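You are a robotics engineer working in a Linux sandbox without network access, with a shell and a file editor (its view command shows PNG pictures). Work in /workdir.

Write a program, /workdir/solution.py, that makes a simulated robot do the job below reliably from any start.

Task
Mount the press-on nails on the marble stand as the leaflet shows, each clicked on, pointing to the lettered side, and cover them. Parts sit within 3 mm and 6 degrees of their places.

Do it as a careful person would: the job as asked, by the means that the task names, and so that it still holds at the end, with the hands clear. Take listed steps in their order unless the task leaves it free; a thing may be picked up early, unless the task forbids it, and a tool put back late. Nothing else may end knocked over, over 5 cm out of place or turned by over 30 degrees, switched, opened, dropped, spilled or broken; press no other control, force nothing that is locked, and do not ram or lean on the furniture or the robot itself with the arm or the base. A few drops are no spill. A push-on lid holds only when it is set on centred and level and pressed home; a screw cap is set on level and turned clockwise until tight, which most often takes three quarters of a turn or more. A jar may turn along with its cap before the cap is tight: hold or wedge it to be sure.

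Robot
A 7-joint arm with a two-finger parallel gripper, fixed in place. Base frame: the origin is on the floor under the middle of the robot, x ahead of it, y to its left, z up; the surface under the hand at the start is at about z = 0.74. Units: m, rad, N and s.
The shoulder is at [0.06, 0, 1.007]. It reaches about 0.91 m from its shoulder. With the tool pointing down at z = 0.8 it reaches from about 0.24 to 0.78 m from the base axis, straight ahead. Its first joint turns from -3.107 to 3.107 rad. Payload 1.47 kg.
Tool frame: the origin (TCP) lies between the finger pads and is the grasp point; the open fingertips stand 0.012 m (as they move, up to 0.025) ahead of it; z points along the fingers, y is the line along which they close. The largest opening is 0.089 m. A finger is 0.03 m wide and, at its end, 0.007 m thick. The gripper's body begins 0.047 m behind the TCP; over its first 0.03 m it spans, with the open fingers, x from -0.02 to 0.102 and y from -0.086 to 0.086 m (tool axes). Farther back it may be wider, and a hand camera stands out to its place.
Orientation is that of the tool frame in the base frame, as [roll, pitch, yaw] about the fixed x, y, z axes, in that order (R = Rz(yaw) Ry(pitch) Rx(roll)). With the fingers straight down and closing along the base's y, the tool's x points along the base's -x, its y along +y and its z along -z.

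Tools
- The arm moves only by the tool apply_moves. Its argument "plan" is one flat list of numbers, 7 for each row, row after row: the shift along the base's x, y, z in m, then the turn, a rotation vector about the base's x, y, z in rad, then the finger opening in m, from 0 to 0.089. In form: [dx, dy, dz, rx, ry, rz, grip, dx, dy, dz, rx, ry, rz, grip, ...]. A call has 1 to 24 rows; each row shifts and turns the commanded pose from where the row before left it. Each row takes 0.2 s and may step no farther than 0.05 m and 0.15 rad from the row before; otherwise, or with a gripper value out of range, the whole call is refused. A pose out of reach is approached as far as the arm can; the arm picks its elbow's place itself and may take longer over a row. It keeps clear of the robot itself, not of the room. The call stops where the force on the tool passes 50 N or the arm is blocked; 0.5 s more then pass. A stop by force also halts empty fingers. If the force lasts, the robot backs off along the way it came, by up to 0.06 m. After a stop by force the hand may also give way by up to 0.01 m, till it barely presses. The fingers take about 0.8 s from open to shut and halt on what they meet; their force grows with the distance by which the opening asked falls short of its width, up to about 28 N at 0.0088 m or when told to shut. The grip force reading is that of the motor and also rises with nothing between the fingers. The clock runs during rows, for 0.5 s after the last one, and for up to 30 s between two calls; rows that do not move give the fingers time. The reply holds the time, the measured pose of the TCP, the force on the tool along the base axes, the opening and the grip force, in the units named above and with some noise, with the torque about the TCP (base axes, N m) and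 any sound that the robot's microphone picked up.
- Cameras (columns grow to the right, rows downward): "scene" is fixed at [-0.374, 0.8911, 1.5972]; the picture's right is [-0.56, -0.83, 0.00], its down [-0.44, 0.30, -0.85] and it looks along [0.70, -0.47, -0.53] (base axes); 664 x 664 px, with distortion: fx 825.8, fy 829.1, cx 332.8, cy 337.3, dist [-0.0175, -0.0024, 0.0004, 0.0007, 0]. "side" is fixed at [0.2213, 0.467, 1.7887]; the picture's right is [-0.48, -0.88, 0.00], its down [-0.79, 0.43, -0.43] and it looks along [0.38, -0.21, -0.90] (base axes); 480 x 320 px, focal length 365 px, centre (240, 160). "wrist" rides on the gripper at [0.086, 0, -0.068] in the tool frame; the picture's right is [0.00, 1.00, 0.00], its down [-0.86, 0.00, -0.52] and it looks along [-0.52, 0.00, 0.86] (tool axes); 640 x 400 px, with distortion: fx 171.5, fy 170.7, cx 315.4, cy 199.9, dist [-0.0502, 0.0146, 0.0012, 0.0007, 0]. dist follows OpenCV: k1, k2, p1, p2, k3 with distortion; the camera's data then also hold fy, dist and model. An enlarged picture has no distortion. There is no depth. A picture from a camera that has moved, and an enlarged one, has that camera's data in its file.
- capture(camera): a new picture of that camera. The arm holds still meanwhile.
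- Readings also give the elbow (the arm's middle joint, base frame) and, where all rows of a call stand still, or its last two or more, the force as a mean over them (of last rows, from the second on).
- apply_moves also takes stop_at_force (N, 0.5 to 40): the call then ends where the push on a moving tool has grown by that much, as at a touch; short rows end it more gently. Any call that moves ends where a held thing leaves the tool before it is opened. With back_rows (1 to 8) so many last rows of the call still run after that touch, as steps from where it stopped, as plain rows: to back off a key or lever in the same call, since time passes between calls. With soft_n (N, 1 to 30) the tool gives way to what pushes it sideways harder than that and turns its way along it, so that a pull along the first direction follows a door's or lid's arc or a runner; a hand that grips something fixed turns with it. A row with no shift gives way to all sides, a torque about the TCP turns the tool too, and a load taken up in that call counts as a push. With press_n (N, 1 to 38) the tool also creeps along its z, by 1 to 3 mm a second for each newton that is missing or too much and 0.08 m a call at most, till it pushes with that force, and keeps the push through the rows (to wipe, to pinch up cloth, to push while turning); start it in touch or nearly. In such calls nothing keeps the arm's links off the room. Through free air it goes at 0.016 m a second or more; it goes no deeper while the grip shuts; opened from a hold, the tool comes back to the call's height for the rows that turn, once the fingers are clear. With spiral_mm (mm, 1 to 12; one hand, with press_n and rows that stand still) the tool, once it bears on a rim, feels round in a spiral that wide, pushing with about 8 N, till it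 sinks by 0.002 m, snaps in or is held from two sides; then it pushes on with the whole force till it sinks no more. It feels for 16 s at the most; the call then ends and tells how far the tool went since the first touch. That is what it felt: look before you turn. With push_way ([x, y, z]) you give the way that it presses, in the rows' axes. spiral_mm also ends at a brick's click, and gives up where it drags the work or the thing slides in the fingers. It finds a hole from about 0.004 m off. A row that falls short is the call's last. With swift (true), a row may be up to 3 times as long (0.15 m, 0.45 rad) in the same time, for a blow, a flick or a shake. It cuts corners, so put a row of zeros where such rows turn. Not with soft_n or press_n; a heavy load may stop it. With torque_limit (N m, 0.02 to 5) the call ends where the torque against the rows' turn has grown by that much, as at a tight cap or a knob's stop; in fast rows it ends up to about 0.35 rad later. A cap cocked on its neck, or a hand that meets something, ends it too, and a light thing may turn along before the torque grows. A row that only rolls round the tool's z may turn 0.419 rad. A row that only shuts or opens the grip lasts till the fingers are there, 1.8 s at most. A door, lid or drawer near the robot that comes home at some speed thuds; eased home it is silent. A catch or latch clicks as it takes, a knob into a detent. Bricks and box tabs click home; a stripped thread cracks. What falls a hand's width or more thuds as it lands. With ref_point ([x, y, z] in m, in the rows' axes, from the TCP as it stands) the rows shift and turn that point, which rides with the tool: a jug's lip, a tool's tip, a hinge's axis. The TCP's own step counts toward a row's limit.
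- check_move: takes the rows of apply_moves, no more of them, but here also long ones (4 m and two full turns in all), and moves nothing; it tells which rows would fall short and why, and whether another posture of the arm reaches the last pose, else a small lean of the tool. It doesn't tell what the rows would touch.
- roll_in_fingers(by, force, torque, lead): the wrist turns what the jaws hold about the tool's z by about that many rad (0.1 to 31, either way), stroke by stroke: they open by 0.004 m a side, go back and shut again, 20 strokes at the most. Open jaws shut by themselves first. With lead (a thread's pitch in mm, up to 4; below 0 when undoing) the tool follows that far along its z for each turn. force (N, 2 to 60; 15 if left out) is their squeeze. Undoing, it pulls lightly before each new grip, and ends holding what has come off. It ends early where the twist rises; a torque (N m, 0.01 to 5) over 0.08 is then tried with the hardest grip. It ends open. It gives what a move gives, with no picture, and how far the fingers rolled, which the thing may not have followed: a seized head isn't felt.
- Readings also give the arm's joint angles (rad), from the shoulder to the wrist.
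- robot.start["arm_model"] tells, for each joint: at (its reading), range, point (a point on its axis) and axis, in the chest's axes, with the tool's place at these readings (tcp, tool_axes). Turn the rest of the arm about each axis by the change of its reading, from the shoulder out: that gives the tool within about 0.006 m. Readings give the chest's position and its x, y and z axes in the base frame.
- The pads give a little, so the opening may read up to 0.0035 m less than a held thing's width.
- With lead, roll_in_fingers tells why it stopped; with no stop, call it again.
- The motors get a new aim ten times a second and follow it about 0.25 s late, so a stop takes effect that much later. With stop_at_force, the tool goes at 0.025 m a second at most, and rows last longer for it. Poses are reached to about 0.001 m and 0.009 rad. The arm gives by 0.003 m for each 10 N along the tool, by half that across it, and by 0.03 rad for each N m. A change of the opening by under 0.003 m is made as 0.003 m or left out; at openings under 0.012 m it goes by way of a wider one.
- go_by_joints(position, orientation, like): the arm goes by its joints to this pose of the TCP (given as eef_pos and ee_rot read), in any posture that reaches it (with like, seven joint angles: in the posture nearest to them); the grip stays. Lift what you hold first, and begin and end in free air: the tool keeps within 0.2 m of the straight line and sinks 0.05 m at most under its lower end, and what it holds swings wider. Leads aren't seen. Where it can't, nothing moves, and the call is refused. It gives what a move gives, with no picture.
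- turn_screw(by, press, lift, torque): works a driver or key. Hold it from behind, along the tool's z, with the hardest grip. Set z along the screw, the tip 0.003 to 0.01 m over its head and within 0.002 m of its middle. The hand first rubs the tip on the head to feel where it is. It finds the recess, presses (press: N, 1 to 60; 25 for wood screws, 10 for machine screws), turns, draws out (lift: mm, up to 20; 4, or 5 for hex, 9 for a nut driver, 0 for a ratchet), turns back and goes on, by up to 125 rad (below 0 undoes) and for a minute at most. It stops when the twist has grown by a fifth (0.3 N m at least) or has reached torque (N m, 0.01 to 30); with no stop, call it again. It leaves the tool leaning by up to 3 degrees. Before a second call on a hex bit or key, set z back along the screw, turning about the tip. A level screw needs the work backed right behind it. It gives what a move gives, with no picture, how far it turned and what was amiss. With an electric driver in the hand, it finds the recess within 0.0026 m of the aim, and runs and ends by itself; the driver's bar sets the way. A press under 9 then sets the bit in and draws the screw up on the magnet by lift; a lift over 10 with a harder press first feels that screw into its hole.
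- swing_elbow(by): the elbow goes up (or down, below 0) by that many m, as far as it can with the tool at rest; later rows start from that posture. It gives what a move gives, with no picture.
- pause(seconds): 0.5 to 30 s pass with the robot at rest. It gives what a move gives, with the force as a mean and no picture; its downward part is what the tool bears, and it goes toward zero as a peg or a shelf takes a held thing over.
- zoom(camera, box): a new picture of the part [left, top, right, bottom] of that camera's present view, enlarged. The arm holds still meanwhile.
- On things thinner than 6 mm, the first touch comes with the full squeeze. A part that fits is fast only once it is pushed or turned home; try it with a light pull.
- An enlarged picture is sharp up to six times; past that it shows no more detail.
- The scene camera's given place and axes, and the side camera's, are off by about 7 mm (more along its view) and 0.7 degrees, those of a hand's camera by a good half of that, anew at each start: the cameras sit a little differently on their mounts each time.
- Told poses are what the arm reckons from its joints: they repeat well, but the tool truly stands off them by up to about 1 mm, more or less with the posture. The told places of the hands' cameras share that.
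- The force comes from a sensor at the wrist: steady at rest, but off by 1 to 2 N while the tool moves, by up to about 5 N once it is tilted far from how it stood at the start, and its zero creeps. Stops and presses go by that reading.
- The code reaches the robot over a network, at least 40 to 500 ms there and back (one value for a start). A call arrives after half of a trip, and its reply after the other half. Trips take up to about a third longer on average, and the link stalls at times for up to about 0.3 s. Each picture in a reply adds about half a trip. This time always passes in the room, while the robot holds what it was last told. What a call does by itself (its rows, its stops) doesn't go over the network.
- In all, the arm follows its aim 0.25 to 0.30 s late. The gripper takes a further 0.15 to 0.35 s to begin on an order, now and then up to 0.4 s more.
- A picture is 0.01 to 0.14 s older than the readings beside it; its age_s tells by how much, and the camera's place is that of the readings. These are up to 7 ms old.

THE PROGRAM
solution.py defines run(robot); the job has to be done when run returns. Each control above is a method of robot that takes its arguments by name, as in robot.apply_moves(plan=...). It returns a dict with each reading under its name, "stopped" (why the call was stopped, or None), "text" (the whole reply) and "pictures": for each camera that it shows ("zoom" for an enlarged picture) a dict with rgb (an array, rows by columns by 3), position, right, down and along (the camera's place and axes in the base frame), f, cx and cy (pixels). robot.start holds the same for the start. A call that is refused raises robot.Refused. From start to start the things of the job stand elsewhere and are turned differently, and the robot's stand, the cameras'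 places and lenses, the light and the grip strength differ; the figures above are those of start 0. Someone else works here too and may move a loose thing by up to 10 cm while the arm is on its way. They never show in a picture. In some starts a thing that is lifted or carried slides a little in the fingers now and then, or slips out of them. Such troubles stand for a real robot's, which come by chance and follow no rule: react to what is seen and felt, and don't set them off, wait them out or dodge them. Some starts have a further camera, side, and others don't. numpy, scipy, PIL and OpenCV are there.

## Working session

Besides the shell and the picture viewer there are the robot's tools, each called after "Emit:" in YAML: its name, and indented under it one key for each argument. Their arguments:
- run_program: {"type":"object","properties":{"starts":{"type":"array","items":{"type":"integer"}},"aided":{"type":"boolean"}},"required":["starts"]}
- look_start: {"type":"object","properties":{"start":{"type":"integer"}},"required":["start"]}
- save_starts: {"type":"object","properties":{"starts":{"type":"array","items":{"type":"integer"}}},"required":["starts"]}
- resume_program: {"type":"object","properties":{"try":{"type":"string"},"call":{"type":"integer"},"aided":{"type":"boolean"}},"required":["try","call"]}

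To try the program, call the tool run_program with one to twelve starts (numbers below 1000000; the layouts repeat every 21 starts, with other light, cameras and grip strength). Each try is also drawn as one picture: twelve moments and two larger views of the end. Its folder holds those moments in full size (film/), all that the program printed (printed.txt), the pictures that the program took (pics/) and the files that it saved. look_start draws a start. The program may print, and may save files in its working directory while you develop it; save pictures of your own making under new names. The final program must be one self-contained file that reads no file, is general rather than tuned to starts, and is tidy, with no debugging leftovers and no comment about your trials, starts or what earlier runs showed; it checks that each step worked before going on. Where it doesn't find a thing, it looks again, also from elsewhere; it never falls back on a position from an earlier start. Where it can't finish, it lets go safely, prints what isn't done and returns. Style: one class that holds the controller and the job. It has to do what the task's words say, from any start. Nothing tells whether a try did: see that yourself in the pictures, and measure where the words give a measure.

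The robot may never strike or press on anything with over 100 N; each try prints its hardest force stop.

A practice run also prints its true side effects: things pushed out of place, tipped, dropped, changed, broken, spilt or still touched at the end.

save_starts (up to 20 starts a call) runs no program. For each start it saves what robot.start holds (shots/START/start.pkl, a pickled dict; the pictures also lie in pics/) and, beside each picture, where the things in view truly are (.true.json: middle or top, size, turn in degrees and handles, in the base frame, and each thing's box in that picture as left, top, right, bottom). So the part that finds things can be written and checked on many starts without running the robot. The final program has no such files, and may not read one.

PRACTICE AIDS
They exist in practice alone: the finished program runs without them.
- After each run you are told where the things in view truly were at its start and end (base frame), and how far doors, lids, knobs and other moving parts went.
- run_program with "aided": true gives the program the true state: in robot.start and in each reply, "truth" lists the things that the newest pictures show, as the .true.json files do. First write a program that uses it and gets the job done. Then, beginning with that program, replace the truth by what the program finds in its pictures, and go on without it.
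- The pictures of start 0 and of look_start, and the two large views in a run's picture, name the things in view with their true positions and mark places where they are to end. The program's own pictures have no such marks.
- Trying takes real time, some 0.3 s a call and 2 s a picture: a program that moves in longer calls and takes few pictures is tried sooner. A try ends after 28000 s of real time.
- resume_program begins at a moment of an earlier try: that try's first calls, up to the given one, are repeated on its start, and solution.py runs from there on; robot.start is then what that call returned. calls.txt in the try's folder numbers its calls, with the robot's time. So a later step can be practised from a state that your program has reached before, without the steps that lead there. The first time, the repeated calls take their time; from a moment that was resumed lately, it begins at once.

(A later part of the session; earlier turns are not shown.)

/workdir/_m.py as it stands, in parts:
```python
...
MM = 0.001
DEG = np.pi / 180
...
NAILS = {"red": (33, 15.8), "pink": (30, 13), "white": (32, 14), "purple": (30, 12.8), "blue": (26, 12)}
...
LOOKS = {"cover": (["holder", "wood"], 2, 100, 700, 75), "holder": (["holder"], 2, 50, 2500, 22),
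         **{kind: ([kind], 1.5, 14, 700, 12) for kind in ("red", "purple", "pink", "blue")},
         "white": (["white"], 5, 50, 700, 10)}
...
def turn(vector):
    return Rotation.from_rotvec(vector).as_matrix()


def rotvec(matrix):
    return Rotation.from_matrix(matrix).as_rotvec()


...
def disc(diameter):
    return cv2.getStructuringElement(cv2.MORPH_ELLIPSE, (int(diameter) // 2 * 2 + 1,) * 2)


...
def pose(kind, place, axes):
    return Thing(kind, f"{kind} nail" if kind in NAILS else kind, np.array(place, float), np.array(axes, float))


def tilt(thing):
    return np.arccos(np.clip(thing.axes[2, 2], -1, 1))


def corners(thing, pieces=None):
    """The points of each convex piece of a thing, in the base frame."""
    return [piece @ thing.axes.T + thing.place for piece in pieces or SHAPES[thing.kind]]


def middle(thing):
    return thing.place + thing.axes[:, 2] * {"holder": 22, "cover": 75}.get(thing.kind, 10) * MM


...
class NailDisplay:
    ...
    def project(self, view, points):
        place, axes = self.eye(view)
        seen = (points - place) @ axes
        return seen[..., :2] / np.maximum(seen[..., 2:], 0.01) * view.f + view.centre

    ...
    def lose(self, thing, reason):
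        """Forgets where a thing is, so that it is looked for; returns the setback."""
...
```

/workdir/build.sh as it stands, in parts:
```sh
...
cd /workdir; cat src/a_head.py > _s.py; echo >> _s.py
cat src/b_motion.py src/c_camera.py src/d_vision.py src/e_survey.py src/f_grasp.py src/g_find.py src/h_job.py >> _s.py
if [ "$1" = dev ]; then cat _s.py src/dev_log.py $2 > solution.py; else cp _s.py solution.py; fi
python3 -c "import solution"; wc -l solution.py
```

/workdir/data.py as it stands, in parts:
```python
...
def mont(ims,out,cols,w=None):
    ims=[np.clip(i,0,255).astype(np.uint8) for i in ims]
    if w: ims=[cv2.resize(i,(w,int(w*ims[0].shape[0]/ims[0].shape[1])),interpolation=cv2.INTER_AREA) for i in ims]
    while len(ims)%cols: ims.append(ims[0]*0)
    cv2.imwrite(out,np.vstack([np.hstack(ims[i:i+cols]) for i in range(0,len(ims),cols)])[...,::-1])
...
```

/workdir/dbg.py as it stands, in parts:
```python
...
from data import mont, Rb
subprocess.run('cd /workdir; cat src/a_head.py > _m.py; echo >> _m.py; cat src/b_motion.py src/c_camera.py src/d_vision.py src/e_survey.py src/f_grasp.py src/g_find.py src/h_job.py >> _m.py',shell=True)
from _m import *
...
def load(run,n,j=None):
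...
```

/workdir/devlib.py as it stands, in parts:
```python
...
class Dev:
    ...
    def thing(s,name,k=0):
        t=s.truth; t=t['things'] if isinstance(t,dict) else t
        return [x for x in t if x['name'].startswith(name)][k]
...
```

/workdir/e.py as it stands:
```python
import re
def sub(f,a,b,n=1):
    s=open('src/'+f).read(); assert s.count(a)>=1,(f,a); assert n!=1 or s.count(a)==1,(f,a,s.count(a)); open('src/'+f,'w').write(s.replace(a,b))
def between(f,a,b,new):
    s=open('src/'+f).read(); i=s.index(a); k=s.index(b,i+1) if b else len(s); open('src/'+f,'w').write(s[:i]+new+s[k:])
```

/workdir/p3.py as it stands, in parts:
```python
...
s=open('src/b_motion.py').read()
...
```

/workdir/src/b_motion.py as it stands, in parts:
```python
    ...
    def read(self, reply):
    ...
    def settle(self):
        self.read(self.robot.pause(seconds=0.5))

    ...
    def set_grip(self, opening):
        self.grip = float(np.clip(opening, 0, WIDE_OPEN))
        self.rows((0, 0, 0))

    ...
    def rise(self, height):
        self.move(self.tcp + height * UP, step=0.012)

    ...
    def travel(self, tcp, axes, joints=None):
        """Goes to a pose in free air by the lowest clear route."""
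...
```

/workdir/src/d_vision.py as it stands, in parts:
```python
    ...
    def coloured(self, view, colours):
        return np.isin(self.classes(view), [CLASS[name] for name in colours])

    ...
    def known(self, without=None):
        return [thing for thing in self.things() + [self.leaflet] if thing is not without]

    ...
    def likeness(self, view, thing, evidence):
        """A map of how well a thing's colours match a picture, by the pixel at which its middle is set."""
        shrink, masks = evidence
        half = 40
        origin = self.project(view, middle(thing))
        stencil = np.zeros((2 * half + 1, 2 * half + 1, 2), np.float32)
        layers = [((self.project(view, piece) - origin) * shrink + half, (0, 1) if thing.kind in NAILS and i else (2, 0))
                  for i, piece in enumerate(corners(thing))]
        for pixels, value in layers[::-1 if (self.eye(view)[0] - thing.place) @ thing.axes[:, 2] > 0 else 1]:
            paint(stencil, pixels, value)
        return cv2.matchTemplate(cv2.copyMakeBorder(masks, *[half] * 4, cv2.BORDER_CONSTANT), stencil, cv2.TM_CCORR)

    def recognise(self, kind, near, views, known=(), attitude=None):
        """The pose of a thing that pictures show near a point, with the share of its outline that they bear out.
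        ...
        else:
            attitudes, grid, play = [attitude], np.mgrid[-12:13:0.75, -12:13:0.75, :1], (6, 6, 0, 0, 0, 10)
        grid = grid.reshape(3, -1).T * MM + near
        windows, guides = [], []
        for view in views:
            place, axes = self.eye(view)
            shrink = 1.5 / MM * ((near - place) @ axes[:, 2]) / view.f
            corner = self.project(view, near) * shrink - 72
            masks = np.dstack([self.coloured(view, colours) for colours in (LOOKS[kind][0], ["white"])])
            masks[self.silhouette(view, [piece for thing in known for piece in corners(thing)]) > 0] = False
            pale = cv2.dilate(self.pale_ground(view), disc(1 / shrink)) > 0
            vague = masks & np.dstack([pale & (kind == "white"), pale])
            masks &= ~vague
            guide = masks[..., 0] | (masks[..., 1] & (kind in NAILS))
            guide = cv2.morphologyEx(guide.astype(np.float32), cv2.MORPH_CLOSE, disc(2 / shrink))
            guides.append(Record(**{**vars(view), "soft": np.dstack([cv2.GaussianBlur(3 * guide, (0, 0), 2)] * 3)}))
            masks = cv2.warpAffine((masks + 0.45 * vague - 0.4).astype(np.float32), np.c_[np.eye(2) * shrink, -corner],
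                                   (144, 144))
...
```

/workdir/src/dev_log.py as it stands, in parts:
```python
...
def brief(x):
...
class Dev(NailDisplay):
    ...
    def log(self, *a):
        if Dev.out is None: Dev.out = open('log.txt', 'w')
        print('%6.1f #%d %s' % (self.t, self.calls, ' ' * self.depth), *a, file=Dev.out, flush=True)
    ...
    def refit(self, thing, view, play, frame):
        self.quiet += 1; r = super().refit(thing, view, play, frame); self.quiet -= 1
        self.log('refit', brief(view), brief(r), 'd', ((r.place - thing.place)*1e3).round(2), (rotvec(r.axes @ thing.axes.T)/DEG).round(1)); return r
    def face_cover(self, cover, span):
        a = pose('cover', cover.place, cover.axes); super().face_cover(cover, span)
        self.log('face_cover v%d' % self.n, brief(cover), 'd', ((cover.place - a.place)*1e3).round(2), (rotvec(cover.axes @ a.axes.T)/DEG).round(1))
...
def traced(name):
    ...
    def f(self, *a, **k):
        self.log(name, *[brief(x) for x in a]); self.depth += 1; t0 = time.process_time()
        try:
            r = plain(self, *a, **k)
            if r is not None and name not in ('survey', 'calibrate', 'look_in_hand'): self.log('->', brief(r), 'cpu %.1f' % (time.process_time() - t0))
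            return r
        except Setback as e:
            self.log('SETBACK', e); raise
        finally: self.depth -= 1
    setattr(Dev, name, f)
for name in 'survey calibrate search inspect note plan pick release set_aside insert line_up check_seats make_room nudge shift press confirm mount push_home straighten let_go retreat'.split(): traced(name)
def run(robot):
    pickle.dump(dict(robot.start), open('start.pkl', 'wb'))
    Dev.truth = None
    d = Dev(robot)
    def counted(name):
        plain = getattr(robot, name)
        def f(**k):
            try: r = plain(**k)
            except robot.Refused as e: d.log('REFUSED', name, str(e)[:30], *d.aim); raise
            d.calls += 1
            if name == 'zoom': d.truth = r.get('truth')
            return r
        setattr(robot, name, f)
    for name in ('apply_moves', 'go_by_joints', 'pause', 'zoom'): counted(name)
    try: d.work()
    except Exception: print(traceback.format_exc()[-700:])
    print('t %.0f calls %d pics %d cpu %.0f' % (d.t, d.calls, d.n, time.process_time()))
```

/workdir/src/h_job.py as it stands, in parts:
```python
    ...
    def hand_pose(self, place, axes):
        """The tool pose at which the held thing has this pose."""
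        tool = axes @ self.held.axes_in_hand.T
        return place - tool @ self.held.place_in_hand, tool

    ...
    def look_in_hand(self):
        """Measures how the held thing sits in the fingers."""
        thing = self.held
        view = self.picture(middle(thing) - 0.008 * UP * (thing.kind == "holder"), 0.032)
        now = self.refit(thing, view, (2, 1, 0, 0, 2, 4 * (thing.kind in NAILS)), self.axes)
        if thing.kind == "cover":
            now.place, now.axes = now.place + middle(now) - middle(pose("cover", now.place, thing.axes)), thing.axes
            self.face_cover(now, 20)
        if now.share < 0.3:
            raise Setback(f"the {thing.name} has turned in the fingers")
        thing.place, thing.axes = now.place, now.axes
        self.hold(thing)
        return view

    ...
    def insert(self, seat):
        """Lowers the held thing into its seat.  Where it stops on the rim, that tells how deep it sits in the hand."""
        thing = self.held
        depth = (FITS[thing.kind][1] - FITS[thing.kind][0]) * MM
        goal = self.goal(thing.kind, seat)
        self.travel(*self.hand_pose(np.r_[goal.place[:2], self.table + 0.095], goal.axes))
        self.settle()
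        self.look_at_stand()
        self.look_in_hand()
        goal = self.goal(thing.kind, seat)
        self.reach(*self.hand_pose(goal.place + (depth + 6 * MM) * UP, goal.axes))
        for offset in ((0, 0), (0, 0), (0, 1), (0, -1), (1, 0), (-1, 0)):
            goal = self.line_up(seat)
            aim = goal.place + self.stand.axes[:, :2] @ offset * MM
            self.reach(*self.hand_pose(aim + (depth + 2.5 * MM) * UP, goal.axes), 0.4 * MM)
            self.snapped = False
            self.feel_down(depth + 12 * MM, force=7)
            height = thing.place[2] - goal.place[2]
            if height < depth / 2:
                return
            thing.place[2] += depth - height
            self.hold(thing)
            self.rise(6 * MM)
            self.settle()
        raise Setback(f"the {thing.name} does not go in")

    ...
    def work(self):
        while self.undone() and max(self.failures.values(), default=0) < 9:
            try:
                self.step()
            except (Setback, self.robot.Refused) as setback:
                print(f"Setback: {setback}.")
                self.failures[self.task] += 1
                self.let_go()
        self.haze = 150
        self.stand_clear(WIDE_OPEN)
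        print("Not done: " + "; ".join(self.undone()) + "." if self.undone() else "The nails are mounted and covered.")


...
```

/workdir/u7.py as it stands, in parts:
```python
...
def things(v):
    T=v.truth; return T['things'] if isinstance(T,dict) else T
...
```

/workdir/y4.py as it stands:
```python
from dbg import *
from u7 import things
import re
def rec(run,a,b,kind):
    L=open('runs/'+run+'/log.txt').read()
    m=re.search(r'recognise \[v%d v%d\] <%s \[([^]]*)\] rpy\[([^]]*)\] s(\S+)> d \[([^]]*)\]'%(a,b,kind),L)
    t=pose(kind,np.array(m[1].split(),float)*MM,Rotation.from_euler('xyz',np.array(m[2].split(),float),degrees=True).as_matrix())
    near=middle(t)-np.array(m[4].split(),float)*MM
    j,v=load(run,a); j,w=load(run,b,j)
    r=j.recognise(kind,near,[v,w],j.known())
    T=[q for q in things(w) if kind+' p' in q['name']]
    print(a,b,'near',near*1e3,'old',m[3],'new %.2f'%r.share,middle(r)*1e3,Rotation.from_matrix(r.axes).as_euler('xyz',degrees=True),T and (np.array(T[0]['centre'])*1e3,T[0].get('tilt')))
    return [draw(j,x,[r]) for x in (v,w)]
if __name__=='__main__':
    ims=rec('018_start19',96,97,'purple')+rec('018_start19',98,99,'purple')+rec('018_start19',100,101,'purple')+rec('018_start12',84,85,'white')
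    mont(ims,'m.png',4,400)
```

View /workdir/m.png

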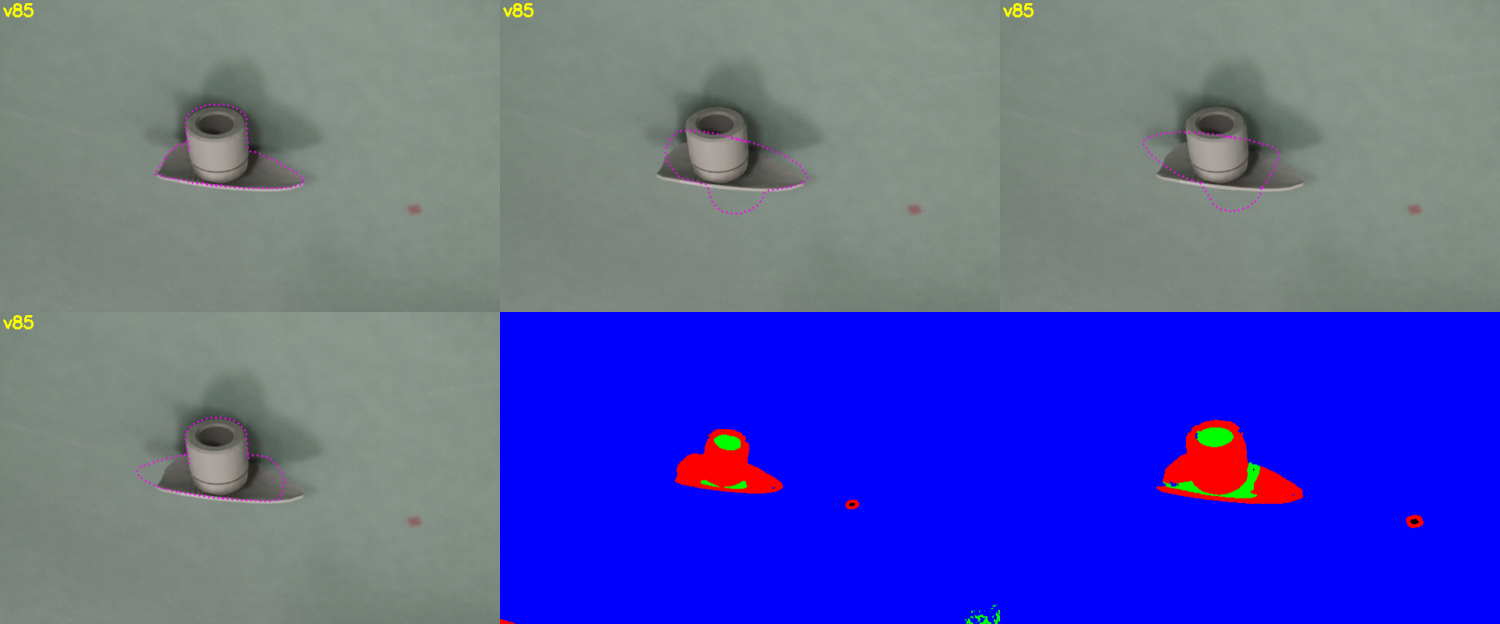

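```bash
cd /workdir && cat > y2.py <<'E'
from e import *
sub('d_vision.py','''            masks = np.dstack([self.coloured(view, colours) for colours in (LOOKS[kind][0], ["white"])])
''','''            white = self.coloured(view, ["white"])
            white |= self.coloured(view, ["dark"]) & (
                cv2.morphologyEx(white.astype(np.uint8), cv2.MORPH_CLOSE, disc(6 / shrink)) > 0)
            masks = np.dstack([white if kind == "white" else self.coloured(view, LOOKS[kind][0]), white])
''')
E
python3 y2.py; cat > y6.py <<'E'
from dbg import *
from u7 import things
import re,time,sys
from multiprocessing import Pool
def one(a):
    run,m=a; kind=m[2]
    t=pose(kind,np.array(m[3].split(),float)*MM,Rotation.from_euler('xyz',np.array(m[4].split(),float),degrees=True).as_matrix())
    near=middle(t)-np.array(m[6].split(),float)*MM
    j,v=load(run,int(m[0])); j,w=load(run,int(m[1]),j)
    r=j.recognise(kind,near,[v,w],j.known())
    T=[q for q in things(w) if kind+' p' in q['name']]
    if not T: return (run,m[0],kind,float(m[5]),r.share,None)
    f=lambda x:(np.linalg.norm(x.place+x.axes@(0.002,0,.009)-T[0]['centre'])*1e3,abs(tilt(x)/DEG-T[0].get('tilt',0)))
    return (run,m[0],kind,float(m[5]),r.share,f(t)+f(r)+(T[0].get('tilt',0),))
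jobs=[]
for run in sorted(glob.glob('runs/01[678]*')):
    run=run[5:]; L=open('runs/'+run+'/log.txt').read()
    for m in re.findall(r'recognise \[v(\d+) v(\d+)\] <(\w+) \[([^]]*)\] rpy\[([^]]*)\] s(\S+)> d \[([^]]*)\]',L):
        if m[2] in NAILS: jobs.append((run,m))
print(len(jobs))
R=Pool(2).map(one,jobs); pickle.dump(R,open('y6.pkl','wb'))
for r in R:
    e=r[5]
    if e is None:
        if r[4]>.4: print('NOT THERE',r[:5])
    elif r[4]<.65 or r[3]<.55 or e[2]>4.5 or e[3]>12: print(r[0],r[1],r[2],'old %.2f new %.2f'%r[3:5],'err old %.1f %.0f new %.1f %.0f tilt %d'%e)
E
time python3 y6.py
```

```text
340
016_start5 36 blue old 0.77 new 0.75 err old 5.1 6 new 5.1 6 tilt 94
017_start10 96 white old 0.15 new 0.21 err old 139.7 49 new 142.1 48 tilt 0
017_start12 37 blue old 0.30 new 0.36 err old 272.8 32 new 271.6 23 tilt 94
017_start16 35 purple old 0.65 new 0.63 err old 2.5 1 new 2.4 2 tilt 0
017_start16 41 white old 0.64 new 0.64 err old 4.0 3 new 4.0 3 tilt 0
017_start16 162 blue old 0.65 new 0.61 err old 5.0 2 new 5.0 2 tilt 0
017_start16 166 blue old 0.73 new 0.68 err old 6.0 1 new 6.1 1 tilt 0
017_start16 177 pink old 0.49 new 0.54 err old 3.9 0 new 4.1 1 tilt 89
017_start16 179 pink old 0.68 new 0.69 err old 5.9 1 new 5.9 1 tilt 89
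017_start16 187 pink old 0.58 new 0.58 err old 3.1 3 new 3.6 4 tilt 89
017_start16 194 pink old 0.83 new 0.84 err old 5.6 1 new 5.7 1 tilt 0
017_start17 126 white old 0.53 new 0.53 err old 5.4 47 new 2.6 78 tilt 87
017_start17 128 white old 0.73 new 0.72 err old 2.0 59 new 1.9 59 tilt 87
017_start17 177 blue old 0.67 new 0.63 err old 1.7 1 new 1.6 1 tilt 72
017_start6 38 white old 0.26 new 0.33 err old 514.2 21 new 499.1 3 tilt 0
017_start6 128 white old 0.24 new 0.16 err old 118.2 38 new 86.4 59 tilt 0
017_start6 140 white old 0.22 new 0.17 err old 33.7 15 new 44.3 61 tilt 0
017_start6 152 white old 0.24 new 0.21 err old 131.8 9 new 105.5 63 tilt 0
017_start6 170 white old 0.18 new 0.21 err old 128.8 42 new 105.8 71 tilt 0
017_start6 180 white old 0.34 new 0.15 err old 108.5 24 new 90.5 18 tilt 0
017_start6 184 white old 0.24 new 0.34 err old 131.0 34 new 114.1 13 tilt 0
017_start6 207 white old 0.24 new 0.22 err old 53.8 54 new 36.9 21 tilt 0
017_start6 210 white old 0.33 new 0.12 err old 79.9 13 new 62.3 55 tilt 0
017_start6 212 white old 0.19 new 0.21 err old 68.3 26 new 19.4 96 tilt 0
017_start6 225 white old 0.26 new 0.30 err old 131.3 30 new 111.3 21 tilt 0
017_start6 230 white old 0.23 new 0.24 err old 128.8 41 new 108.8 51 tilt 0
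017_start6 240 white old 0.24 new 0.36 err old 130.0 25 new 114.0 12 tilt 0
017_start8 37 blue old 0.39 new 0.41 err old 74.2 23 new 74.2 24 tilt 94
018_start12 37 blue old 0.39 new 0.37 err old 272.9 20 new 273.2 23 tilt 94
018_start12 84 white old 0.60 new 0.54 err old 11.9 79 new 2.6 83 tilt 87
018_start18 32 purple old 0.59 new 0.61 err old 1.9 1 new 1.9 1 tilt 0
018_start19 96 purple old 0.21 new 0.88 err old 17.1 51 new 1.7 3 tilt 89
018_start19 98 purple old 0.28 new 0.93 err old 19.1 69 new 1.2 1 tilt 89
018_start19 100 purple old 0.41 new 0.67 err old 12.9 5 new 1.4 2 tilt 89
018_start19 109 purple old 0.20 new 0.84 err old 17.3 65 new 2.5 3 tilt 89
018_start19 111 purple old 0.26 new 0.84 err old 18.7 37 new 1.2 1 tilt 89
018_start19 113 purple old 0.39 new 0.64 err old 12.0 5 new 1.3 1 tilt 89
018_start19 115 purple old 0.21 new 0.47 err old 20.5 51 new 2.8 18 tilt 89
018_start19 117 purple old 0.23 new 0.81 err old 22.9 38 new 1.1 1 tilt 89
018_start19 119 purple old 0.36 new 0.79 err old 13.3 6 new 1.1 2 tilt 89
018_start19 125 purple old 0.28 new -0.21 err old 389.1 6 new 384.3 9 tilt 89
018_start19 136 purple old 0.25 new 0.81 err old 18.9 37 new 1.4 1 tilt 89
018_start19 138 purple old 0.26 new 0.20 err old 11.3 24 new 12.5 24 tilt 89
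018_start19 140 purple old 0.22 new 0.68 err old 19.1 63 new 2.2 7 tilt 89
018_start19 142 purple old 0.22 new 0.84 err old 19.2 61 new 1.4 0 tilt 89
018_start19 144 purple old 0.28 new 0.78 err old 11.5 6 new 1.3 2 tilt 89
018_start19 146 purple old 0.20 new 0.83 err old 18.0 72 new 1.2 2 tilt 89
018_start19 149 purple old 0.18 new 0.40 err old 78.7 18 new 60.7 7 tilt 89
018_start19 161 purple old 0.19 new 0.69 err old 18.5 51 new 1.5 1 tilt 89
018_start19 163 purple old 0.28 new 0.23 err old 11.8 24 new 12.3 24 tilt 89
018_start19 165 purple old 0.24 new 0.67 err old 19.4 59 new 1.4 7 tilt 89
018_start19 175 purple old 0.20 new 0.82 err old 19.2 77 new 1.6 2 tilt 89
018_start19 177 purple old 0.25 new 0.30 err old 12.3 23 new 12.6 24 tilt 89
018_start19 179 purple old 0.25 new 0.67 err old 19.0 59 new 1.7 7 tilt 89
018_start19 189 purple old 0.23 new 0.84 err old 19.0 39 new 2.0 2 tilt 89
018_start19 191 purple old 0.28 new 0.89 err old 19.6 52 new 1.1 0 tilt 89
018_start19 193 purple old 0.40 new 0.62 err old 12.7 5 new 1.2 1 tilt 89
018_start19 195 purple old 0.27 new 0.83 err old 18.3 80 new 1.8 3 tilt 89
018_start19 197 purple old 0.27 new 0.86 err old 19.1 73 new 0.9 0 tilt 89
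018_start19 199 purple old 0.41 new 0.68 err old 12.8 4 new 1.4 2 tilt 89
018_start19 211 purple old 0.24 new 0.81 err old 16.1 43 new 1.6 1 tilt 89
018_start19 213 purple old 0.29 new 0.22 err old 11.6 24 new 12.1 23 tilt 89
018_start19 215 purple old 0.23 new 0.86 err old 19.0 62 new 1.7 1 tilt 89
018_start19 225 purple old 0.25 new 0.82 err old 19.9 80 new 2.9 3 tilt 89
018_start19 227 purple old 0.26 new 0.84 err old 19.1 51 new 1.4 0 tilt 89
018_start19 229 purple old 0.37 new 0.65 err old 12.2 4 new 1.1 1 tilt 89
018_start19 231 purple old 0.20 new 0.90 err old 16.6 74 new 1.6 2 tilt 89
018_start19 233 purple old 0.23 new 0.89 err old 19.4 69 new 1.0 0 tilt 89
018_start19 235 purple old 0.43 new 0.64 err old 12.6 4 new 1.3 1 tilt 89
018_start19 247 purple old 0.24 new 0.84 err old 33.3 34 new 1.8 2 tilt 89
018_start19 249 purple old 0.41 new 0.41 err old 25.5 21 new 2.2 8 tilt 89
018_start19 251 purple old 0.28 new 0.89 err old 23.2 50 new 1.1 1 tilt 89
018_start19 253 purple old 0.25 new 0.35 err old 22.1 48 new 7.3 30 tilt 89
018_start19 255 purple old 0.28 new 0.85 err old 18.9 64 new 1.1 1 tilt 89
018_start19 257 purple old 0.40 new 0.69 err old 12.7 5 new 1.2 2 tilt 89
018_start19 269 purple old 0.26 new 0.86 err old 17.6 51 new 1.3 3 tilt 89
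018_start19 271 purple old 0.21 new 0.74 err old 20.7 79 new 0.9 1 tilt 89
018_start19 273 purple old 0.40 new 0.63 err old 12.3 5 new 1.3 1 tilt 89
018_start19 275 purple old 0.26 new 0.31 err old 18.9 41 new 5.0 38 tilt 89
018_start19 277 purple old 0.25 new 0.82 err old 18.3 62 new 1.2 0 tilt 89
018_start19 279 purple old 0.41 new 0.63 err old 12.3 6 new 1.1 1 tilt 89
018_start7 39 red old 0.66 new 0.67 err old 5.1 6 new 4.9 1 tilt 0
018_start7 41 purple old 0.63 new 0.63 err old 1.4 0 new 1.4 0 tilt 0
018_start7 43 blue old 0.60 new 0.61 err old 2.7 1 new 2.7 1 tilt 90
018_start7 48 white old 0.61 new 0.61 err old 5.3 2 new 5.3 1 tilt 0
018_start7 99 white old 0.28 new 0.29 err old 1.8 33 new 3.4 32 tilt 85
018_start7 119 pink old 0.58 new 0.58 err old 2.0 1 new 2.0 2 tilt 0
018_start7 145 white old 0.49 new 0.42 err old 6.9 59 new 7.0 59 tilt 138
018_start7 153 red old 0.55 new 0.61 err old 4.4 3 new 4.6 1 tilt 0
real	6m51.646s
user	13m28.101s
sys	0m0.795s
```

```bash
cd /workdir && cat > y2.py <<'E'
from e import *
between('d_vision.py','        guesses = [pose(kind, guess.place, guess.axes) for guess in sorted','        for rank, guess in enum','''        guesses.sort(key=lambda guess: -guess.score)
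        rests = {tuple(guess.axes[2].round(2)): guess for guess in guesses[::-1]}.values() if kind == "white" else ()
        guesses = [pose(kind, guess.place, guess.axes) for guess in {*guesses[:5], *rests} for _ in range(2)]
''')
E
python3 y2.py; cat > y5.py <<'E'
from y4 import *
ims=rec('018_start12',84,85,'white')+rec('017_start17',126,127,'white')+rec('017_start17',128,129,'white')+rec('018_start7',99,100,'white')+rec('018_start7',145,146,'white')
mont(ims,'m.png',4,400)
E
time python3 y5.py
```

```text
84 85 near [ 640.59 -427.26  744.24] old 0.60 new 0.54 [ 639.41 -424.3   745.89] [ 3.85 -1.24 21.51] (array([ 642., -422.,  747.]), 87)
126 127 near [ 613.89 -281.26  748.76] old 0.53 new 0.53 [ 611.71 -278.08  747.71] [  7.23   5.01 -72.05] (array([ 610., -279.,  747.]), 87)
128 129 near [ 609.91 -280.18  745.2 ] old 0.73 new 0.72 [ 611.71 -279.32  748.61] [-26.64   7.21 119.49] (array([ 610., -279.,  747.]), 87)
99 100 near [ 562.73 -117.38  755.92] old 0.28 new 0.79 [ 562.68 -115.53  754.43] [-84.01  12.15  24.51] (array([ 566., -116.,  754.]), 85)
145 146 near [415.65 -98.05 749.54] old 0.49 new 0.71 [415.96 -99.37 747.29] [-137.76   -2.52 -103.51] (array([ 415., -103.,  748.]), 138)
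real	0m14.992s
user	0m14.840s
sys	0m0.190s
```

View /workdir/m.png

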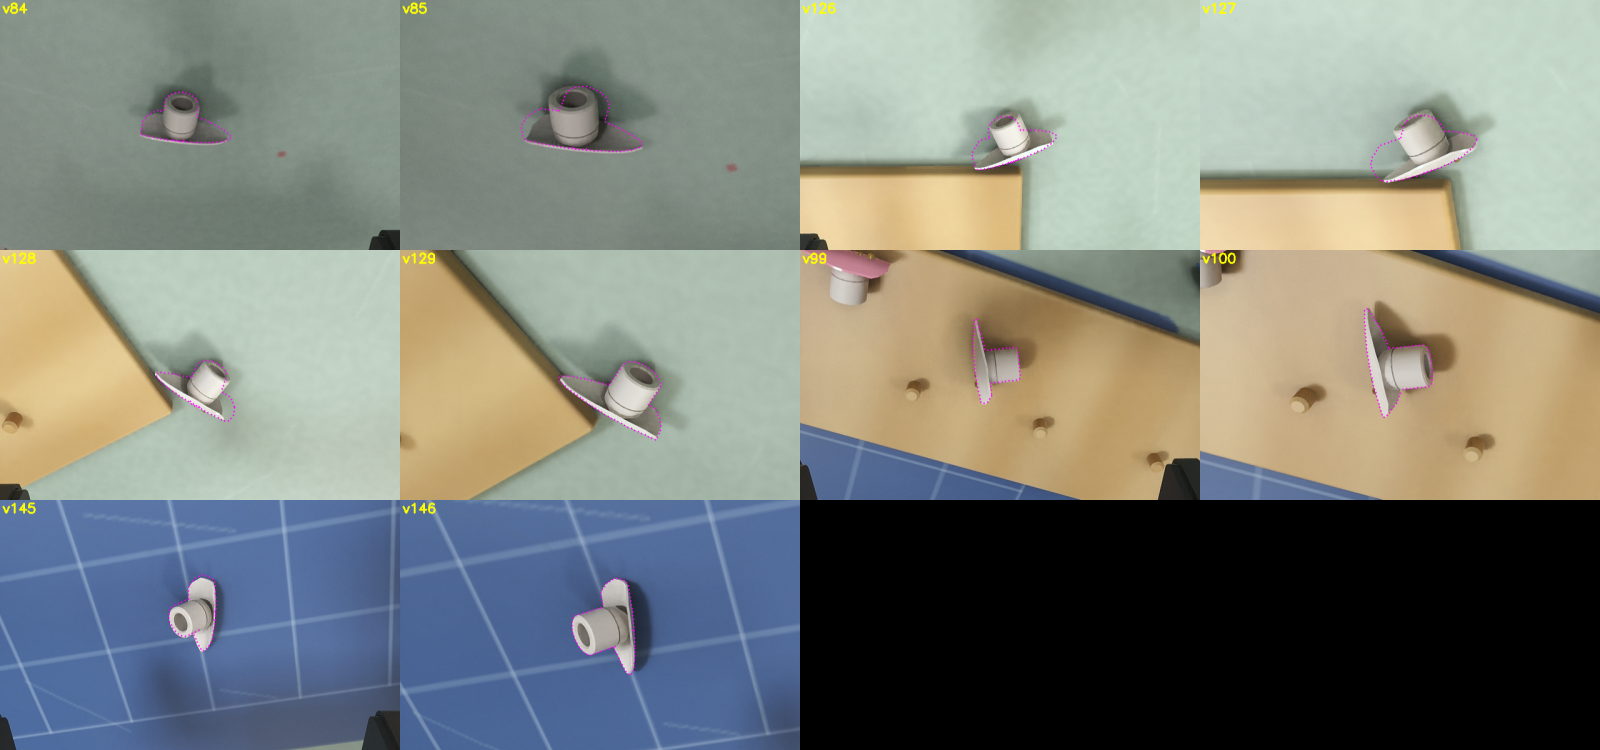

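```bash
cd /workdir && cat > y2.py <<'E'
from e import *
between('d_vision.py','        layers = [((self.project','        for pixels, value in layers','''        socket = (0, 1) if thing.kind in NAILS and thing.kind != "white" else (2, 0)
        layers = [((self.project(view, piece) - origin) * shrink + half, socket if i else (2, 0))
                  for i, piece in enumerate(corners(thing))]
''')
sub('d_vision.py','for guess in {*guesses[:5], *rests} for','for guess in dict.fromkeys([*guesses[:5], *rests]) for')
E
python3 y2.py; time python3 y5.py
```

```text
84 85 near [ 640.59 -427.26  744.24] old 0.60 new 0.72 [ 638.7  -423.74  746.68] [81.72 -1.89 21.48] (array([ 642., -422.,  747.]), 87)
126 127 near [ 613.89 -281.26  748.76] old 0.53 new 0.82 [ 612.15 -280.89  747.43] [-86.22  -1.65 113.33] (array([ 610., -279.,  747.]), 87)
128 129 near [ 609.91 -280.18  745.2 ] old 0.73 new 0.86 [ 610.7  -279.93  746.92] [-87.06  -1.52 113.32] (array([ 610., -279.,  747.]), 87)
99 100 near [ 562.73 -117.38  755.92] old 0.28 new 0.82 [ 562.61 -115.53  754.39] [-84.04  11.8   24.44] (array([ 566., -116.,  754.]), 85)
145 146 near [415.65 -98.05 749.54] old 0.49 new 0.72 [415.95 -99.38 747.28] [-137.83   -2.55 -103.5 ] (array([ 415., -103.,  748.]), 138)
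real	0m14.672s
user	0m14.623s
sys	0m0.122s
```

```bash
cd /workdir && cat > y2.py <<'E'
from e import *
between('h_job.py','        now = self.refit(thing, view, (2, 1, 0, 0, 2, 4','        if now.share < 0.3:','''        swing = 4 * (thing.kind in NAILS)
        now = self.refit(thing, view, (2, 1, 0, 0, 2, swing), self.axes)
        if thing.kind == "cover":
            now.place, now.axes = now.place + middle(now) - middle(pose("cover", now.place, thing.axes)), thing.axes
            self.face_cover(now, 20)
        else:
            slid = self.refit(thing, view, (3, 1, 4, 0, 2, swing), self.axes)
            sink = (slid.place - thing.place) @ self.axes[:, 2]
            if slid.share > now.share and (abs(sink) if thing.kind == "holder" else sink) > 2 * MM:
                now = slid
''')
sub('h_job.py','if height < depth / 2:','if height < 3.2 * MM:')
sub('h_job.py','            self.rise(6 * MM)\n','            self.rise(depth + MM)\n')
sub('h_job.py','except (Setback, self.robot.Refused) as setback:','except (Setback, self.robot.Refused, ValueError, cv2.error) as setback:')
sub('dev_log.py',"""            self.log('SETBACK', e); raise
""","""            self.log('SETBACK', e); raise
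        except Exception as e:
            self.log('ERROR', traceback.format_exc()[-600:]); raise
""")
E
python3 y2.py; cat > src/x_chaos.py <<'E'

class Chaos(Dev):
    """Dev only: lets things fall at chosen moments."""
    plan_drops = None
    def hop(self, tcp, axes, joints):
        ok = super().hop(tcp, axes, joints)
        return ok
    def insert(self, seat):
        kind = self.held.kind
        key = 'nail' if kind in NAILS else kind
        if self.drops[key] > 0 and self.rng.random() < self.odds[key]:
            self.drops[key] -= 1
            goal = self.goal(kind, seat); thing = self.held
            end = np.r_[goal.place[:2], self.table + 0.095]
            share = self.rng.uniform(*self.span[key])
            spot = thing.place + share * (end - thing.place); spot[2] = self.table + (0.095 if share > .5 or kind == 'cover' else 0.06)
            self.travel(*self.hand_pose(spot, turn(share * rotvec(goal.axes @ thing.axes.T)) @ thing.axes))
            self.log('CHAOS drop', kind, 'share %.2f' % share, brief(thing))
            print('forced drop', kind)
            self.held = None
            self.set_grip(self.width + 0.012); self.settle()
            raise self.lose(thing, 'was dropped on purpose')
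        return super().insert(seat)
_Dev = Dev
def Dev_factory(robot):
    d = Chaos(robot)
    d.rng = np.random.default_rng(int(abs(robot.start['eef_pos'][0] * 1e6 + robot.start['eef_pos'][1] * 1e5)) + SEED)
    d.drops, d.odds, d.span = dict(DROPS), ODDS, SPAN
    return d
E
sed -i 's/    d = Dev(robot)/    d = globals().get("Dev_factory", Dev)(robot)/' src/dev_log.py
cat src/x_chaos.py > x_run.py; cat >> x_run.py <<'E'
SEED = 1
DROPS = dict(holder=2, nail=2, cover=0); ODDS = dict(holder=.4, nail=.4, cover=1); SPAN = dict(holder=(.3, 1.1), nail=(.3, 1.1), cover=(.3, 1.0))
E
./build.sh dev x_run.py
```

```text
1830 solution.py
```

Emit:
run_program:
  starts: [7,12,19,0,3,9]
  aided: true

```text
start 7: the program ran to its end; ended at 445 s after 322 calls; force stops 0; side effects: none; picture: runs/019_start7/film.png
truly, at the start (base frame, m): marble nail stand middle [0.538, 0.142, 0.753], turned -96.0 degrees; nail tip holder middle [0.552, 0.556, 0.771], turned 85.0 degrees; nail tip holder middle [0.786, 0.409, 0.763], turned -114.0 degrees; nail tip holder middle [0.527, 0.478, 0.771], turned -82.0 degrees; nail tip holder middle [0.65, 0.363, 0.763], turned 42.0 degrees; nail tip holder middle [0.454, 0.474, 0.749], turned -81.0 degrees; clear dust cover middle [0.648, 0.176, 0.782], turned -93.0 degrees; red press-on nail middle [0.64, -0.221, 0.748], turned 2.0 degrees; pink press-on nail middle [0.58, -0.056, 0.754], turned -134.0 degrees; white press-on nail middle [0.634, -0.328, 0.748], turned -44.0 degrees; purple press-on nail middle [0.538, -0.145, 0.756], turned -90.0 degrees; blue press-on nail middle [0.623, -0.188, 0.746], turned -112.0 degrees; tip holder board middle [0.537, 0.479, 0.744], turned -82.0 degrees
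truly, at the end (base frame, m): marble nail stand middle [0.538, 0.142, 0.753], turned -96.0 degrees; nail tip holder middle [0.552, 0.556, 0.771], turned 85.0 degrees; nail tip holder middle [0.786, 0.409, 0.763], turned -114.0 degrees; nail tip holder middle [0.487, 0.298, 0.75], turned -58.0 degrees; nail tip holder middle [0.65, 0.363, 0.763], turned 42.0 degrees; nail tip holder middle [0.454, 0.474, 0.749], turned -81.0 degrees; clear dust cover middle [0.648, 0.176, 0.782], turned -93.0 degrees; red press-on nail middle [0.64, -0.221, 0.748], turned 2.0 degrees; pink press-on nail middle [0.58, -0.056, 0.754], turned -134.0 degrees; white press-on nail middle [0.634, -0.328, 0.748], turned -44.0 degrees; purple press-on nail middle [0.538, -0.145, 0.756], turned -90.0 degrees; blue press-on nail middle [0.623, -0.188, 0.746], turned -112.0 degrees; tip holder board middle [0.537, 0.479, 0.744], turned -82.0 degrees
truly, parts that move: noodle press thickness dial turns from 0 (shut) to 100 (open) degrees: 0 at the start, 0 to 0 on the way, 0 at the end
forced drop holder
Setback: the holder was dropped on purpose.
Setback: the holder is no longer where it was.
Setback: the holder is no longer where it was.
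Setback: the holder is no longer where it was.
Setback: the holder is no longer where it was.
Setback: the holder is no longer where it was.
Setback: the holder is no longer where it was.
Setback: the holder is no longer where it was.
Not done: 5 holders are not in their holes; the red nail is not mounted; the pink nail is not mounted; the white nail is not mounted; the purple nail is not mounted; the blue nail is not mounted; the cover is not on.
t 445 calls 322 pics 69 cpu 59

start 12: the program ran to its end; ended at 2863 s after 1901 calls; force stops 0; side effects: none; picture: runs/019_start12/film.png
truly, at the start (base frame, m): marble nail stand middle [0.545, 0.068, 0.753], turned -85.0 degrees; nail tip holder middle [0.529, 0.426, 0.771], turned 59.0 degrees; nail tip holder middle [0.723, 0.306, 0.763], turned 126.0 degrees; nail tip holder middle [0.54, 0.355, 0.771], turned -90.0 degrees; nail tip holder middle [0.65, 0.33, 0.763], turned -31.0 degrees; nail tip holder middle [0.665, 0.504, 0.763], turned -44.0 degrees; clear dust cover middle [0.64, 0.055, 0.782], turned -90.0 degrees; red press-on nail middle [0.702, -0.326, 0.748], turned -59.0 degrees; pink press-on nail middle [0.633, -0.184, 0.748], turned 98.0 degrees; white press-on nail middle [0.661, -0.403, 0.748], turned -178.0 degrees; purple press-on nail middle [0.538, -0.245, 0.756], turned -90.0 degrees; blue press-on nail middle [0.559, -0.149, 0.754], turned -81.0 degrees; nail tip board middle [0.55, -0.245, 0.747], turned -90.0 degrees
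truly, at the end (base frame, m): marble nail stand middle [0.545, 0.068, 0.753], turned -85.0 degrees; nail tip holder middle [0.536, 0.156, 0.783], turned 128.0 degrees; nail tip holder middle [0.545, 0.068, 0.783], turned 108.0 degrees; nail tip holder middle [0.553, -0.02, 0.783], turned 108.0 degrees; nail tip holder middle [0.549, 0.024, 0.783], turned 38.0 degrees; nail tip holder middle [0.541, 0.112, 0.783], turned 15.0 degrees; clear dust cover middle [0.64, 0.055, 0.782], turned -90.0 degrees; red press-on nail middle [0.528, 0.127, 0.774], turned -49.0 degrees; pink press-on nail middle [0.539, 0.112, 0.807], turned -87.0 degrees; white press-on nail middle [0.542, 0.067, 0.807], turned -84.0 degrees; purple press-on nail middle [0.547, 0.024, 0.807], turned -86.0 degrees; blue press-on nail middle [0.551, -0.02, 0.807], turned -86.0 degrees; nail display leaflet middle [0.811, 0.03, 0.873], turned -98.0 degrees; tip holder board middle [0.55, 0.355, 0.744], turned -90.0 degrees; nail tip board middle [0.55, -0.245, 0.747], turned -90.0 degrees
forced drop holder
Setback: the holder was dropped on purpose.
forced drop holder
Setback: the holder was dropped on purpose.
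Setback: the purple nail does not sit at its place.
forced drop red
Setback: the red nail was dropped on purpose.
forced drop white
Setback: the white nail was dropped on purpose.
Setback: the red nail cannot be reached.
Setback: the red nail cannot be reached.
Setback: the purple nail does not sit at its place.
Setback: the red nail cannot be reached.
Setback: the red nail cannot be reached.
Setback: the red nail cannot be reached.
Setback: the red nail cannot be reached.
Not done: the red nail is not mounted; the cover is not on.
t 2863 calls 1897 pics 254 cpu 232

start 19: the program ran to its end; ended at 1423 s after 1136 calls; force stops 0; side effects: none; picture: runs/019_start19/film.png
truly, at the start (base frame, m): marble nail stand middle [0.53, -0.047, 0.753], turned -87.0 degrees; nail tip holder middle [0.687, 0.265, 0.763], turned -22.0 degrees; nail tip holder middle [0.648, 0.186, 0.763], turned -117.0 degrees; nail tip holder middle [0.54, 0.255, 0.771], turned -90.0 degrees; nail tip holder middle [0.591, 0.366, 0.771], turned -96.0 degrees; nail tip holder middle [0.361, 0.181, 0.763], turned -12.0 degrees; clear dust cover middle [0.651, -0.054, 0.782], turned -84.0 degrees; red press-on nail middle [0.774, -0.328, 0.748], turned 104.0 degrees; pink press-on nail middle [0.594, -0.329, 0.754], turned 79.0 degrees; white press-on nail middle [0.687, -0.29, 0.748], turned 179.0 degrees; purple press-on nail middle [0.538, -0.345, 0.756], turned -90.0 degrees; blue press-on nail middle [0.429, -0.094, 0.746], turned 84.0 degrees; nail tip board middle [0.55, -0.345, 0.747], turned -90.0 degrees
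truly, at the end (base frame, m): marble nail stand middle [0.53, -0.047, 0.753], turned -87.0 degrees; nail tip holder middle [0.526, 0.041, 0.783], turned -95.0 degrees; nail tip holder middle [0.529, -0.003, 0.783], turned -145.0 degrees; nail tip holder middle [0.532, -0.092, 0.783], turned 35.0 degrees; nail tip holder middle [0.534, -0.135, 0.783], turned -19.0 degrees; nail tip holder middle [0.53, -0.047, 0.783], turned -154.0 degrees; clear dust cover middle [0.53, -0.048, 0.802], turned -87.0 degrees; red press-on nail middle [0.523, 0.041, 0.807], turned -87.0 degrees; pink press-on nail middle [0.526, -0.003, 0.807], turned -85.0 degrees; white press-on nail middle [0.527, -0.047, 0.807], turned -88.0 degrees; purple press-on nail middle [0.53, -0.092, 0.807], turned -87.0 degrees; blue press-on nail middle [0.532, -0.135, 0.807], turned -88.0 degrees; nail display leaflet middle [0.836, -0.018, 0.873], turned -81.0 degrees; nail tip board middle [0.55, -0.345, 0.747], turned -90.0 degrees; tip holder board middle [0.55, 0.255, 0.744], turned -90.0 degrees
truly, parts that move: noodle press thickness dial turns from 0 (shut) to 100 (open) degrees: 0 at the start, 0 to 0 on the way, 0 at the end
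Setback: the holder has turned in the fingers.
Setback: the hand met something on its way.
forced drop holder
Setback: the holder was dropped on purpose.
Setback: the purple nail slipped out of the fingers.
The nails are mounted and covered.
t 1423 calls 1131 pics 151 cpu 81

start 0: the program ran to its end; ended at 996 s after 766 calls; force stops 0; side effects: ns holder2 on the floor; picture: runs/019_start0/film.png
truly, at the start (base frame, m): marble nail stand middle [0.512, 0.156, 0.753], turned -86.0 degrees; nail tip holder middle [0.464, 0.522, 0.749], turned 89.0 degrees; nail tip holder middle [0.477, 0.578, 0.763], turned 12.0 degrees; nail tip holder middle [0.54, 0.455, 0.771], turned -90.0 degrees; nail tip holder middle [0.596, 0.674, 0.763], turned -117.0 degrees; nail tip holder middle [0.471, 0.437, 0.749], turned -94.0 degrees; clear dust cover middle [0.628, 0.17, 0.782], turned -95.0 degrees; red press-on nail middle [0.583, -0.226, 0.756], turned -26.0 degrees; pink press-on nail middle [0.587, -0.152, 0.754], turned -87.0 degrees; white press-on nail middle [0.716, -0.173, 0.748], turned -109.0 degrees; purple press-on nail middle [0.538, -0.145, 0.756], turned -90.0 degrees; blue press-on nail middle [0.428, -0.076, 0.746], turned 125.0 degrees; nail tip board middle [0.55, -0.145, 0.747], turned -90.0 degrees
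truly, at the end (base frame, m): marble nail stand middle [0.512, 0.156, 0.753], turned -86.0 degrees; nail tip holder middle [0.464, 0.522, 0.749], turned 89.0 degrees; nail tip holder middle [0.477, 0.578, 0.763], turned 12.0 degrees; nail tip holder middle [0.306, 0.359, 0.01], turned -61.0 degrees; nail tip holder middle [0.596, 0.674, 0.763], turned -117.0 degrees; nail tip holder middle [0.471, 0.437, 0.749], turned -94.0 degrees; clear dust cover middle [0.628, 0.17, 0.782], turned -95.0 degrees; red press-on nail middle [0.583, -0.226, 0.756], turned -26.0 degrees; pink press-on nail middle [0.587, -0.152, 0.754], turned -87.0 degrees; white press-on nail middle [0.716, -0.173, 0.748], turned -109.0 degrees; purple press-on nail middle [0.538, -0.145, 0.756], turned -90.0 degrees; blue press-on nail middle [0.428, -0.076, 0.746], turned 125.0 degrees
forced drop holder
Setback: the holder was dropped on purpose.
Setback: not found: holder.
Setback: not found: holder.
Setback: not found: holder.
Setback: not found: holder.
Setback: not found: holder.
Setback: not found: holder.
Setback: not found: holder.
Setback: not found: holder.
Setback: not found: holder.
Not done: 5 holders are not in their holes; the red nail is not mounted; the pink nail is not mounted; the white nail is not mounted; the purple nail is not mounted; the blue nail is not mounted; the cover is not on.
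t 996 calls 764 pics 149 cpu 57

start 3: the program ran to its end; ended at 1882 s after 1477 calls; force stops 0; side effects: none; picture: runs/019_start3/film.png
truly, at the start (base frame, m): marble nail stand middle [0.517, 0.16, 0.753], turned -100.0 degrees; nail tip holder middle [0.481, 0.571, 0.749], turned 86.0 degrees; nail tip holder middle [0.592, 0.589, 0.771], turned 154.0 degrees; nail tip holder middle [0.563, 0.484, 0.771], turned -84.0 degrees; nail tip holder middle [0.761, 0.409, 0.763], turned -118.0 degrees; nail tip holder middle [0.411, 0.475, 0.763], turned -38.0 degrees; clear dust cover middle [0.656, 0.149, 0.782], turned -104.0 degrees; red press-on nail middle [0.589, -0.226, 0.756], turned 17.0 degrees; pink press-on nail middle [0.61, -0.009, 0.746], turned 56.0 degrees; white press-on nail middle [0.65, -0.362, 0.748], turned 54.0 degrees; purple press-on nail middle [0.538, -0.145, 0.756], turned -90.0 degrees; blue press-on nail middle [0.416, 0.014, 0.746], turned 0.0 degrees; nail tip board middle [0.55, -0.145, 0.747], turned -90.0 degrees
truly, at the end (base frame, m): marble nail stand middle [0.517, 0.16, 0.753], turned -100.0 degrees; nail tip holder middle [0.518, 0.161, 0.783], turned -156.0 degrees; nail tip holder middle [0.532, 0.247, 0.783], turned -156.0 degrees; nail tip holder middle [0.509, 0.117, 0.783], turned -76.0 degrees; nail tip holder middle [0.524, 0.204, 0.783], turned -110.0 degrees; nail tip holder middle [0.502, 0.073, 0.783], turned 24.0 degrees; clear dust cover middle [0.517, 0.16, 0.802], turned -99.0 degrees; red press-on nail middle [0.53, 0.248, 0.807], turned -100.0 degrees; pink press-on nail middle [0.522, 0.205, 0.807], turned -96.0 degrees; white press-on nail middle [0.515,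 0.161, 0.807], turned -100.0 degrees; purple press-on nail middle [0.507, 0.117, 0.807], turned -99.0 degrees; blue press-on nail middle [0.5, 0.073, 0.807], turned -97.0 degrees; nail display leaflet middle [0.835, 0.156, 0.873], turned -92.0 degrees; nail tip board middle [0.55, -0.145, 0.747], turned -90.0 degrees; tip holder board middle [0.573, 0.485, 0.744], turned -84.0 degrees
truly, parts that move: noodle press thickness dial turns from 0 (shut) to 100 (open) degrees: 0 at the start, 0 to 0 on the way, 0 at the end
Setback: the holder slipped out of the fingers.
Setback: the holder is no longer where it was.
forced drop holder
Setback: the holder was dropped on purpose.
forced drop holder
Setback: the holder was dropped on purpose.
forced drop red
Setback: the red nail was dropped on purpose.
Setback: the arm was held up on its way.
Setback: the arm was held up on its way.
Setback: the arm was held up on its way.
The nails are mounted and covered.
t 1882 calls 1462 pics 164 cpu 106

start 9: the program ran to its end; ended at 1120 s after 1007 calls; force stops 0; side effects: none; picture: runs/019_start9/film.png
truly, at the start (base frame, m): marble nail stand middle [0.54, -0.095, 0.753], turned -90.0 degrees; nail tip holder middle [0.63, 0.416, 0.763], turned 97.0 degrees; nail tip holder middle [0.543, 0.465, 0.763], turned 126.0 degrees; nail tip holder middle [0.526, 0.197, 0.771], turned -84.0 degrees; nail tip holder middle [0.724, 0.19, 0.763], turned 170.0 degrees; nail tip holder middle [0.589, 0.113, 0.771], turned -29.0 degrees; clear dust cover middle [0.629, -0.086, 0.782], turned -90.0 degrees; red press-on nail middle [0.693, -0.564, 0.748], turned -178.0 degrees; pink press-on nail middle [0.447, -0.043, 0.748], turned -72.0 degrees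; white press-on nail middle [0.695, -0.387, 0.748], turned 119.0 degrees; purple press-on nail middle [0.538, -0.395, 0.756], turned -90.0 degrees; blue press-on nail middle [0.473, -0.368, 0.746], turned 100.0 degrees; nail tip board middle [0.55, -0.395, 0.747], turned -90.0 degrees; nail display leaflet middle [0.803, -0.113, 0.873], turned -96.0 degrees
truly, at the end (base frame, m): marble nail stand middle [0.54, -0.095, 0.753], turned -90.0 degrees; nail tip holder middle [0.63, 0.416, 0.763], turned 97.0 degrees; nail tip holder middle [0.543, 0.465, 0.763], turned 126.0 degrees; nail tip holder middle [0.54, -0.183, 0.783], turned -143.0 degrees; nail tip holder middle [0.724, 0.19, 0.763], turned 170.0 degrees; nail tip holder middle [0.582, -0.023, 0.774], turned -14.0 degrees; clear dust cover middle [0.631, -0.086, 0.782], turned -90.0 degrees; red press-on nail middle [0.693, -0.564, 0.748], turned -178.0 degrees; pink press-on nail middle [0.447, -0.043, 0.748], turned -72.0 degrees; white press-on nail middle [0.695, -0.387, 0.748], turned 119.0 degrees; purple press-on nail middle [0.538, -0.395, 0.756], turned -90.0 degrees; blue press-on nail middle [0.473, -0.368, 0.746], turned 100.0 degrees; nail display leaflet middle [0.803, -0.113, 0.873], turned -96.0 degrees; tip holder board middle [0.536, 0.198, 0.744], turned -84.0 degrees; nail tip board middle [0.55, -0.395, 0.747], turned -90.0 degrees
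forced drop holder
Setback: the holder was dropped on purpose.
Setback: not found: holder.
Setback: not found: holder.
Setback: not found: holder.
Setback: not found: holder.
Setback: not found: holder.
Setback: not found: holder.
Setback: not found: holder.
Setback: not found: holder.
Setback: not found: holder.
Not done: 4 holders are not in their holes; the red nail is not mounted; the pink nail is not mounted; the white nail is not mounted; the purple nail is not mounted; the blue nail is not mounted; the cover is not on.
t 1120 calls 983 pics 202 cpu 88
```

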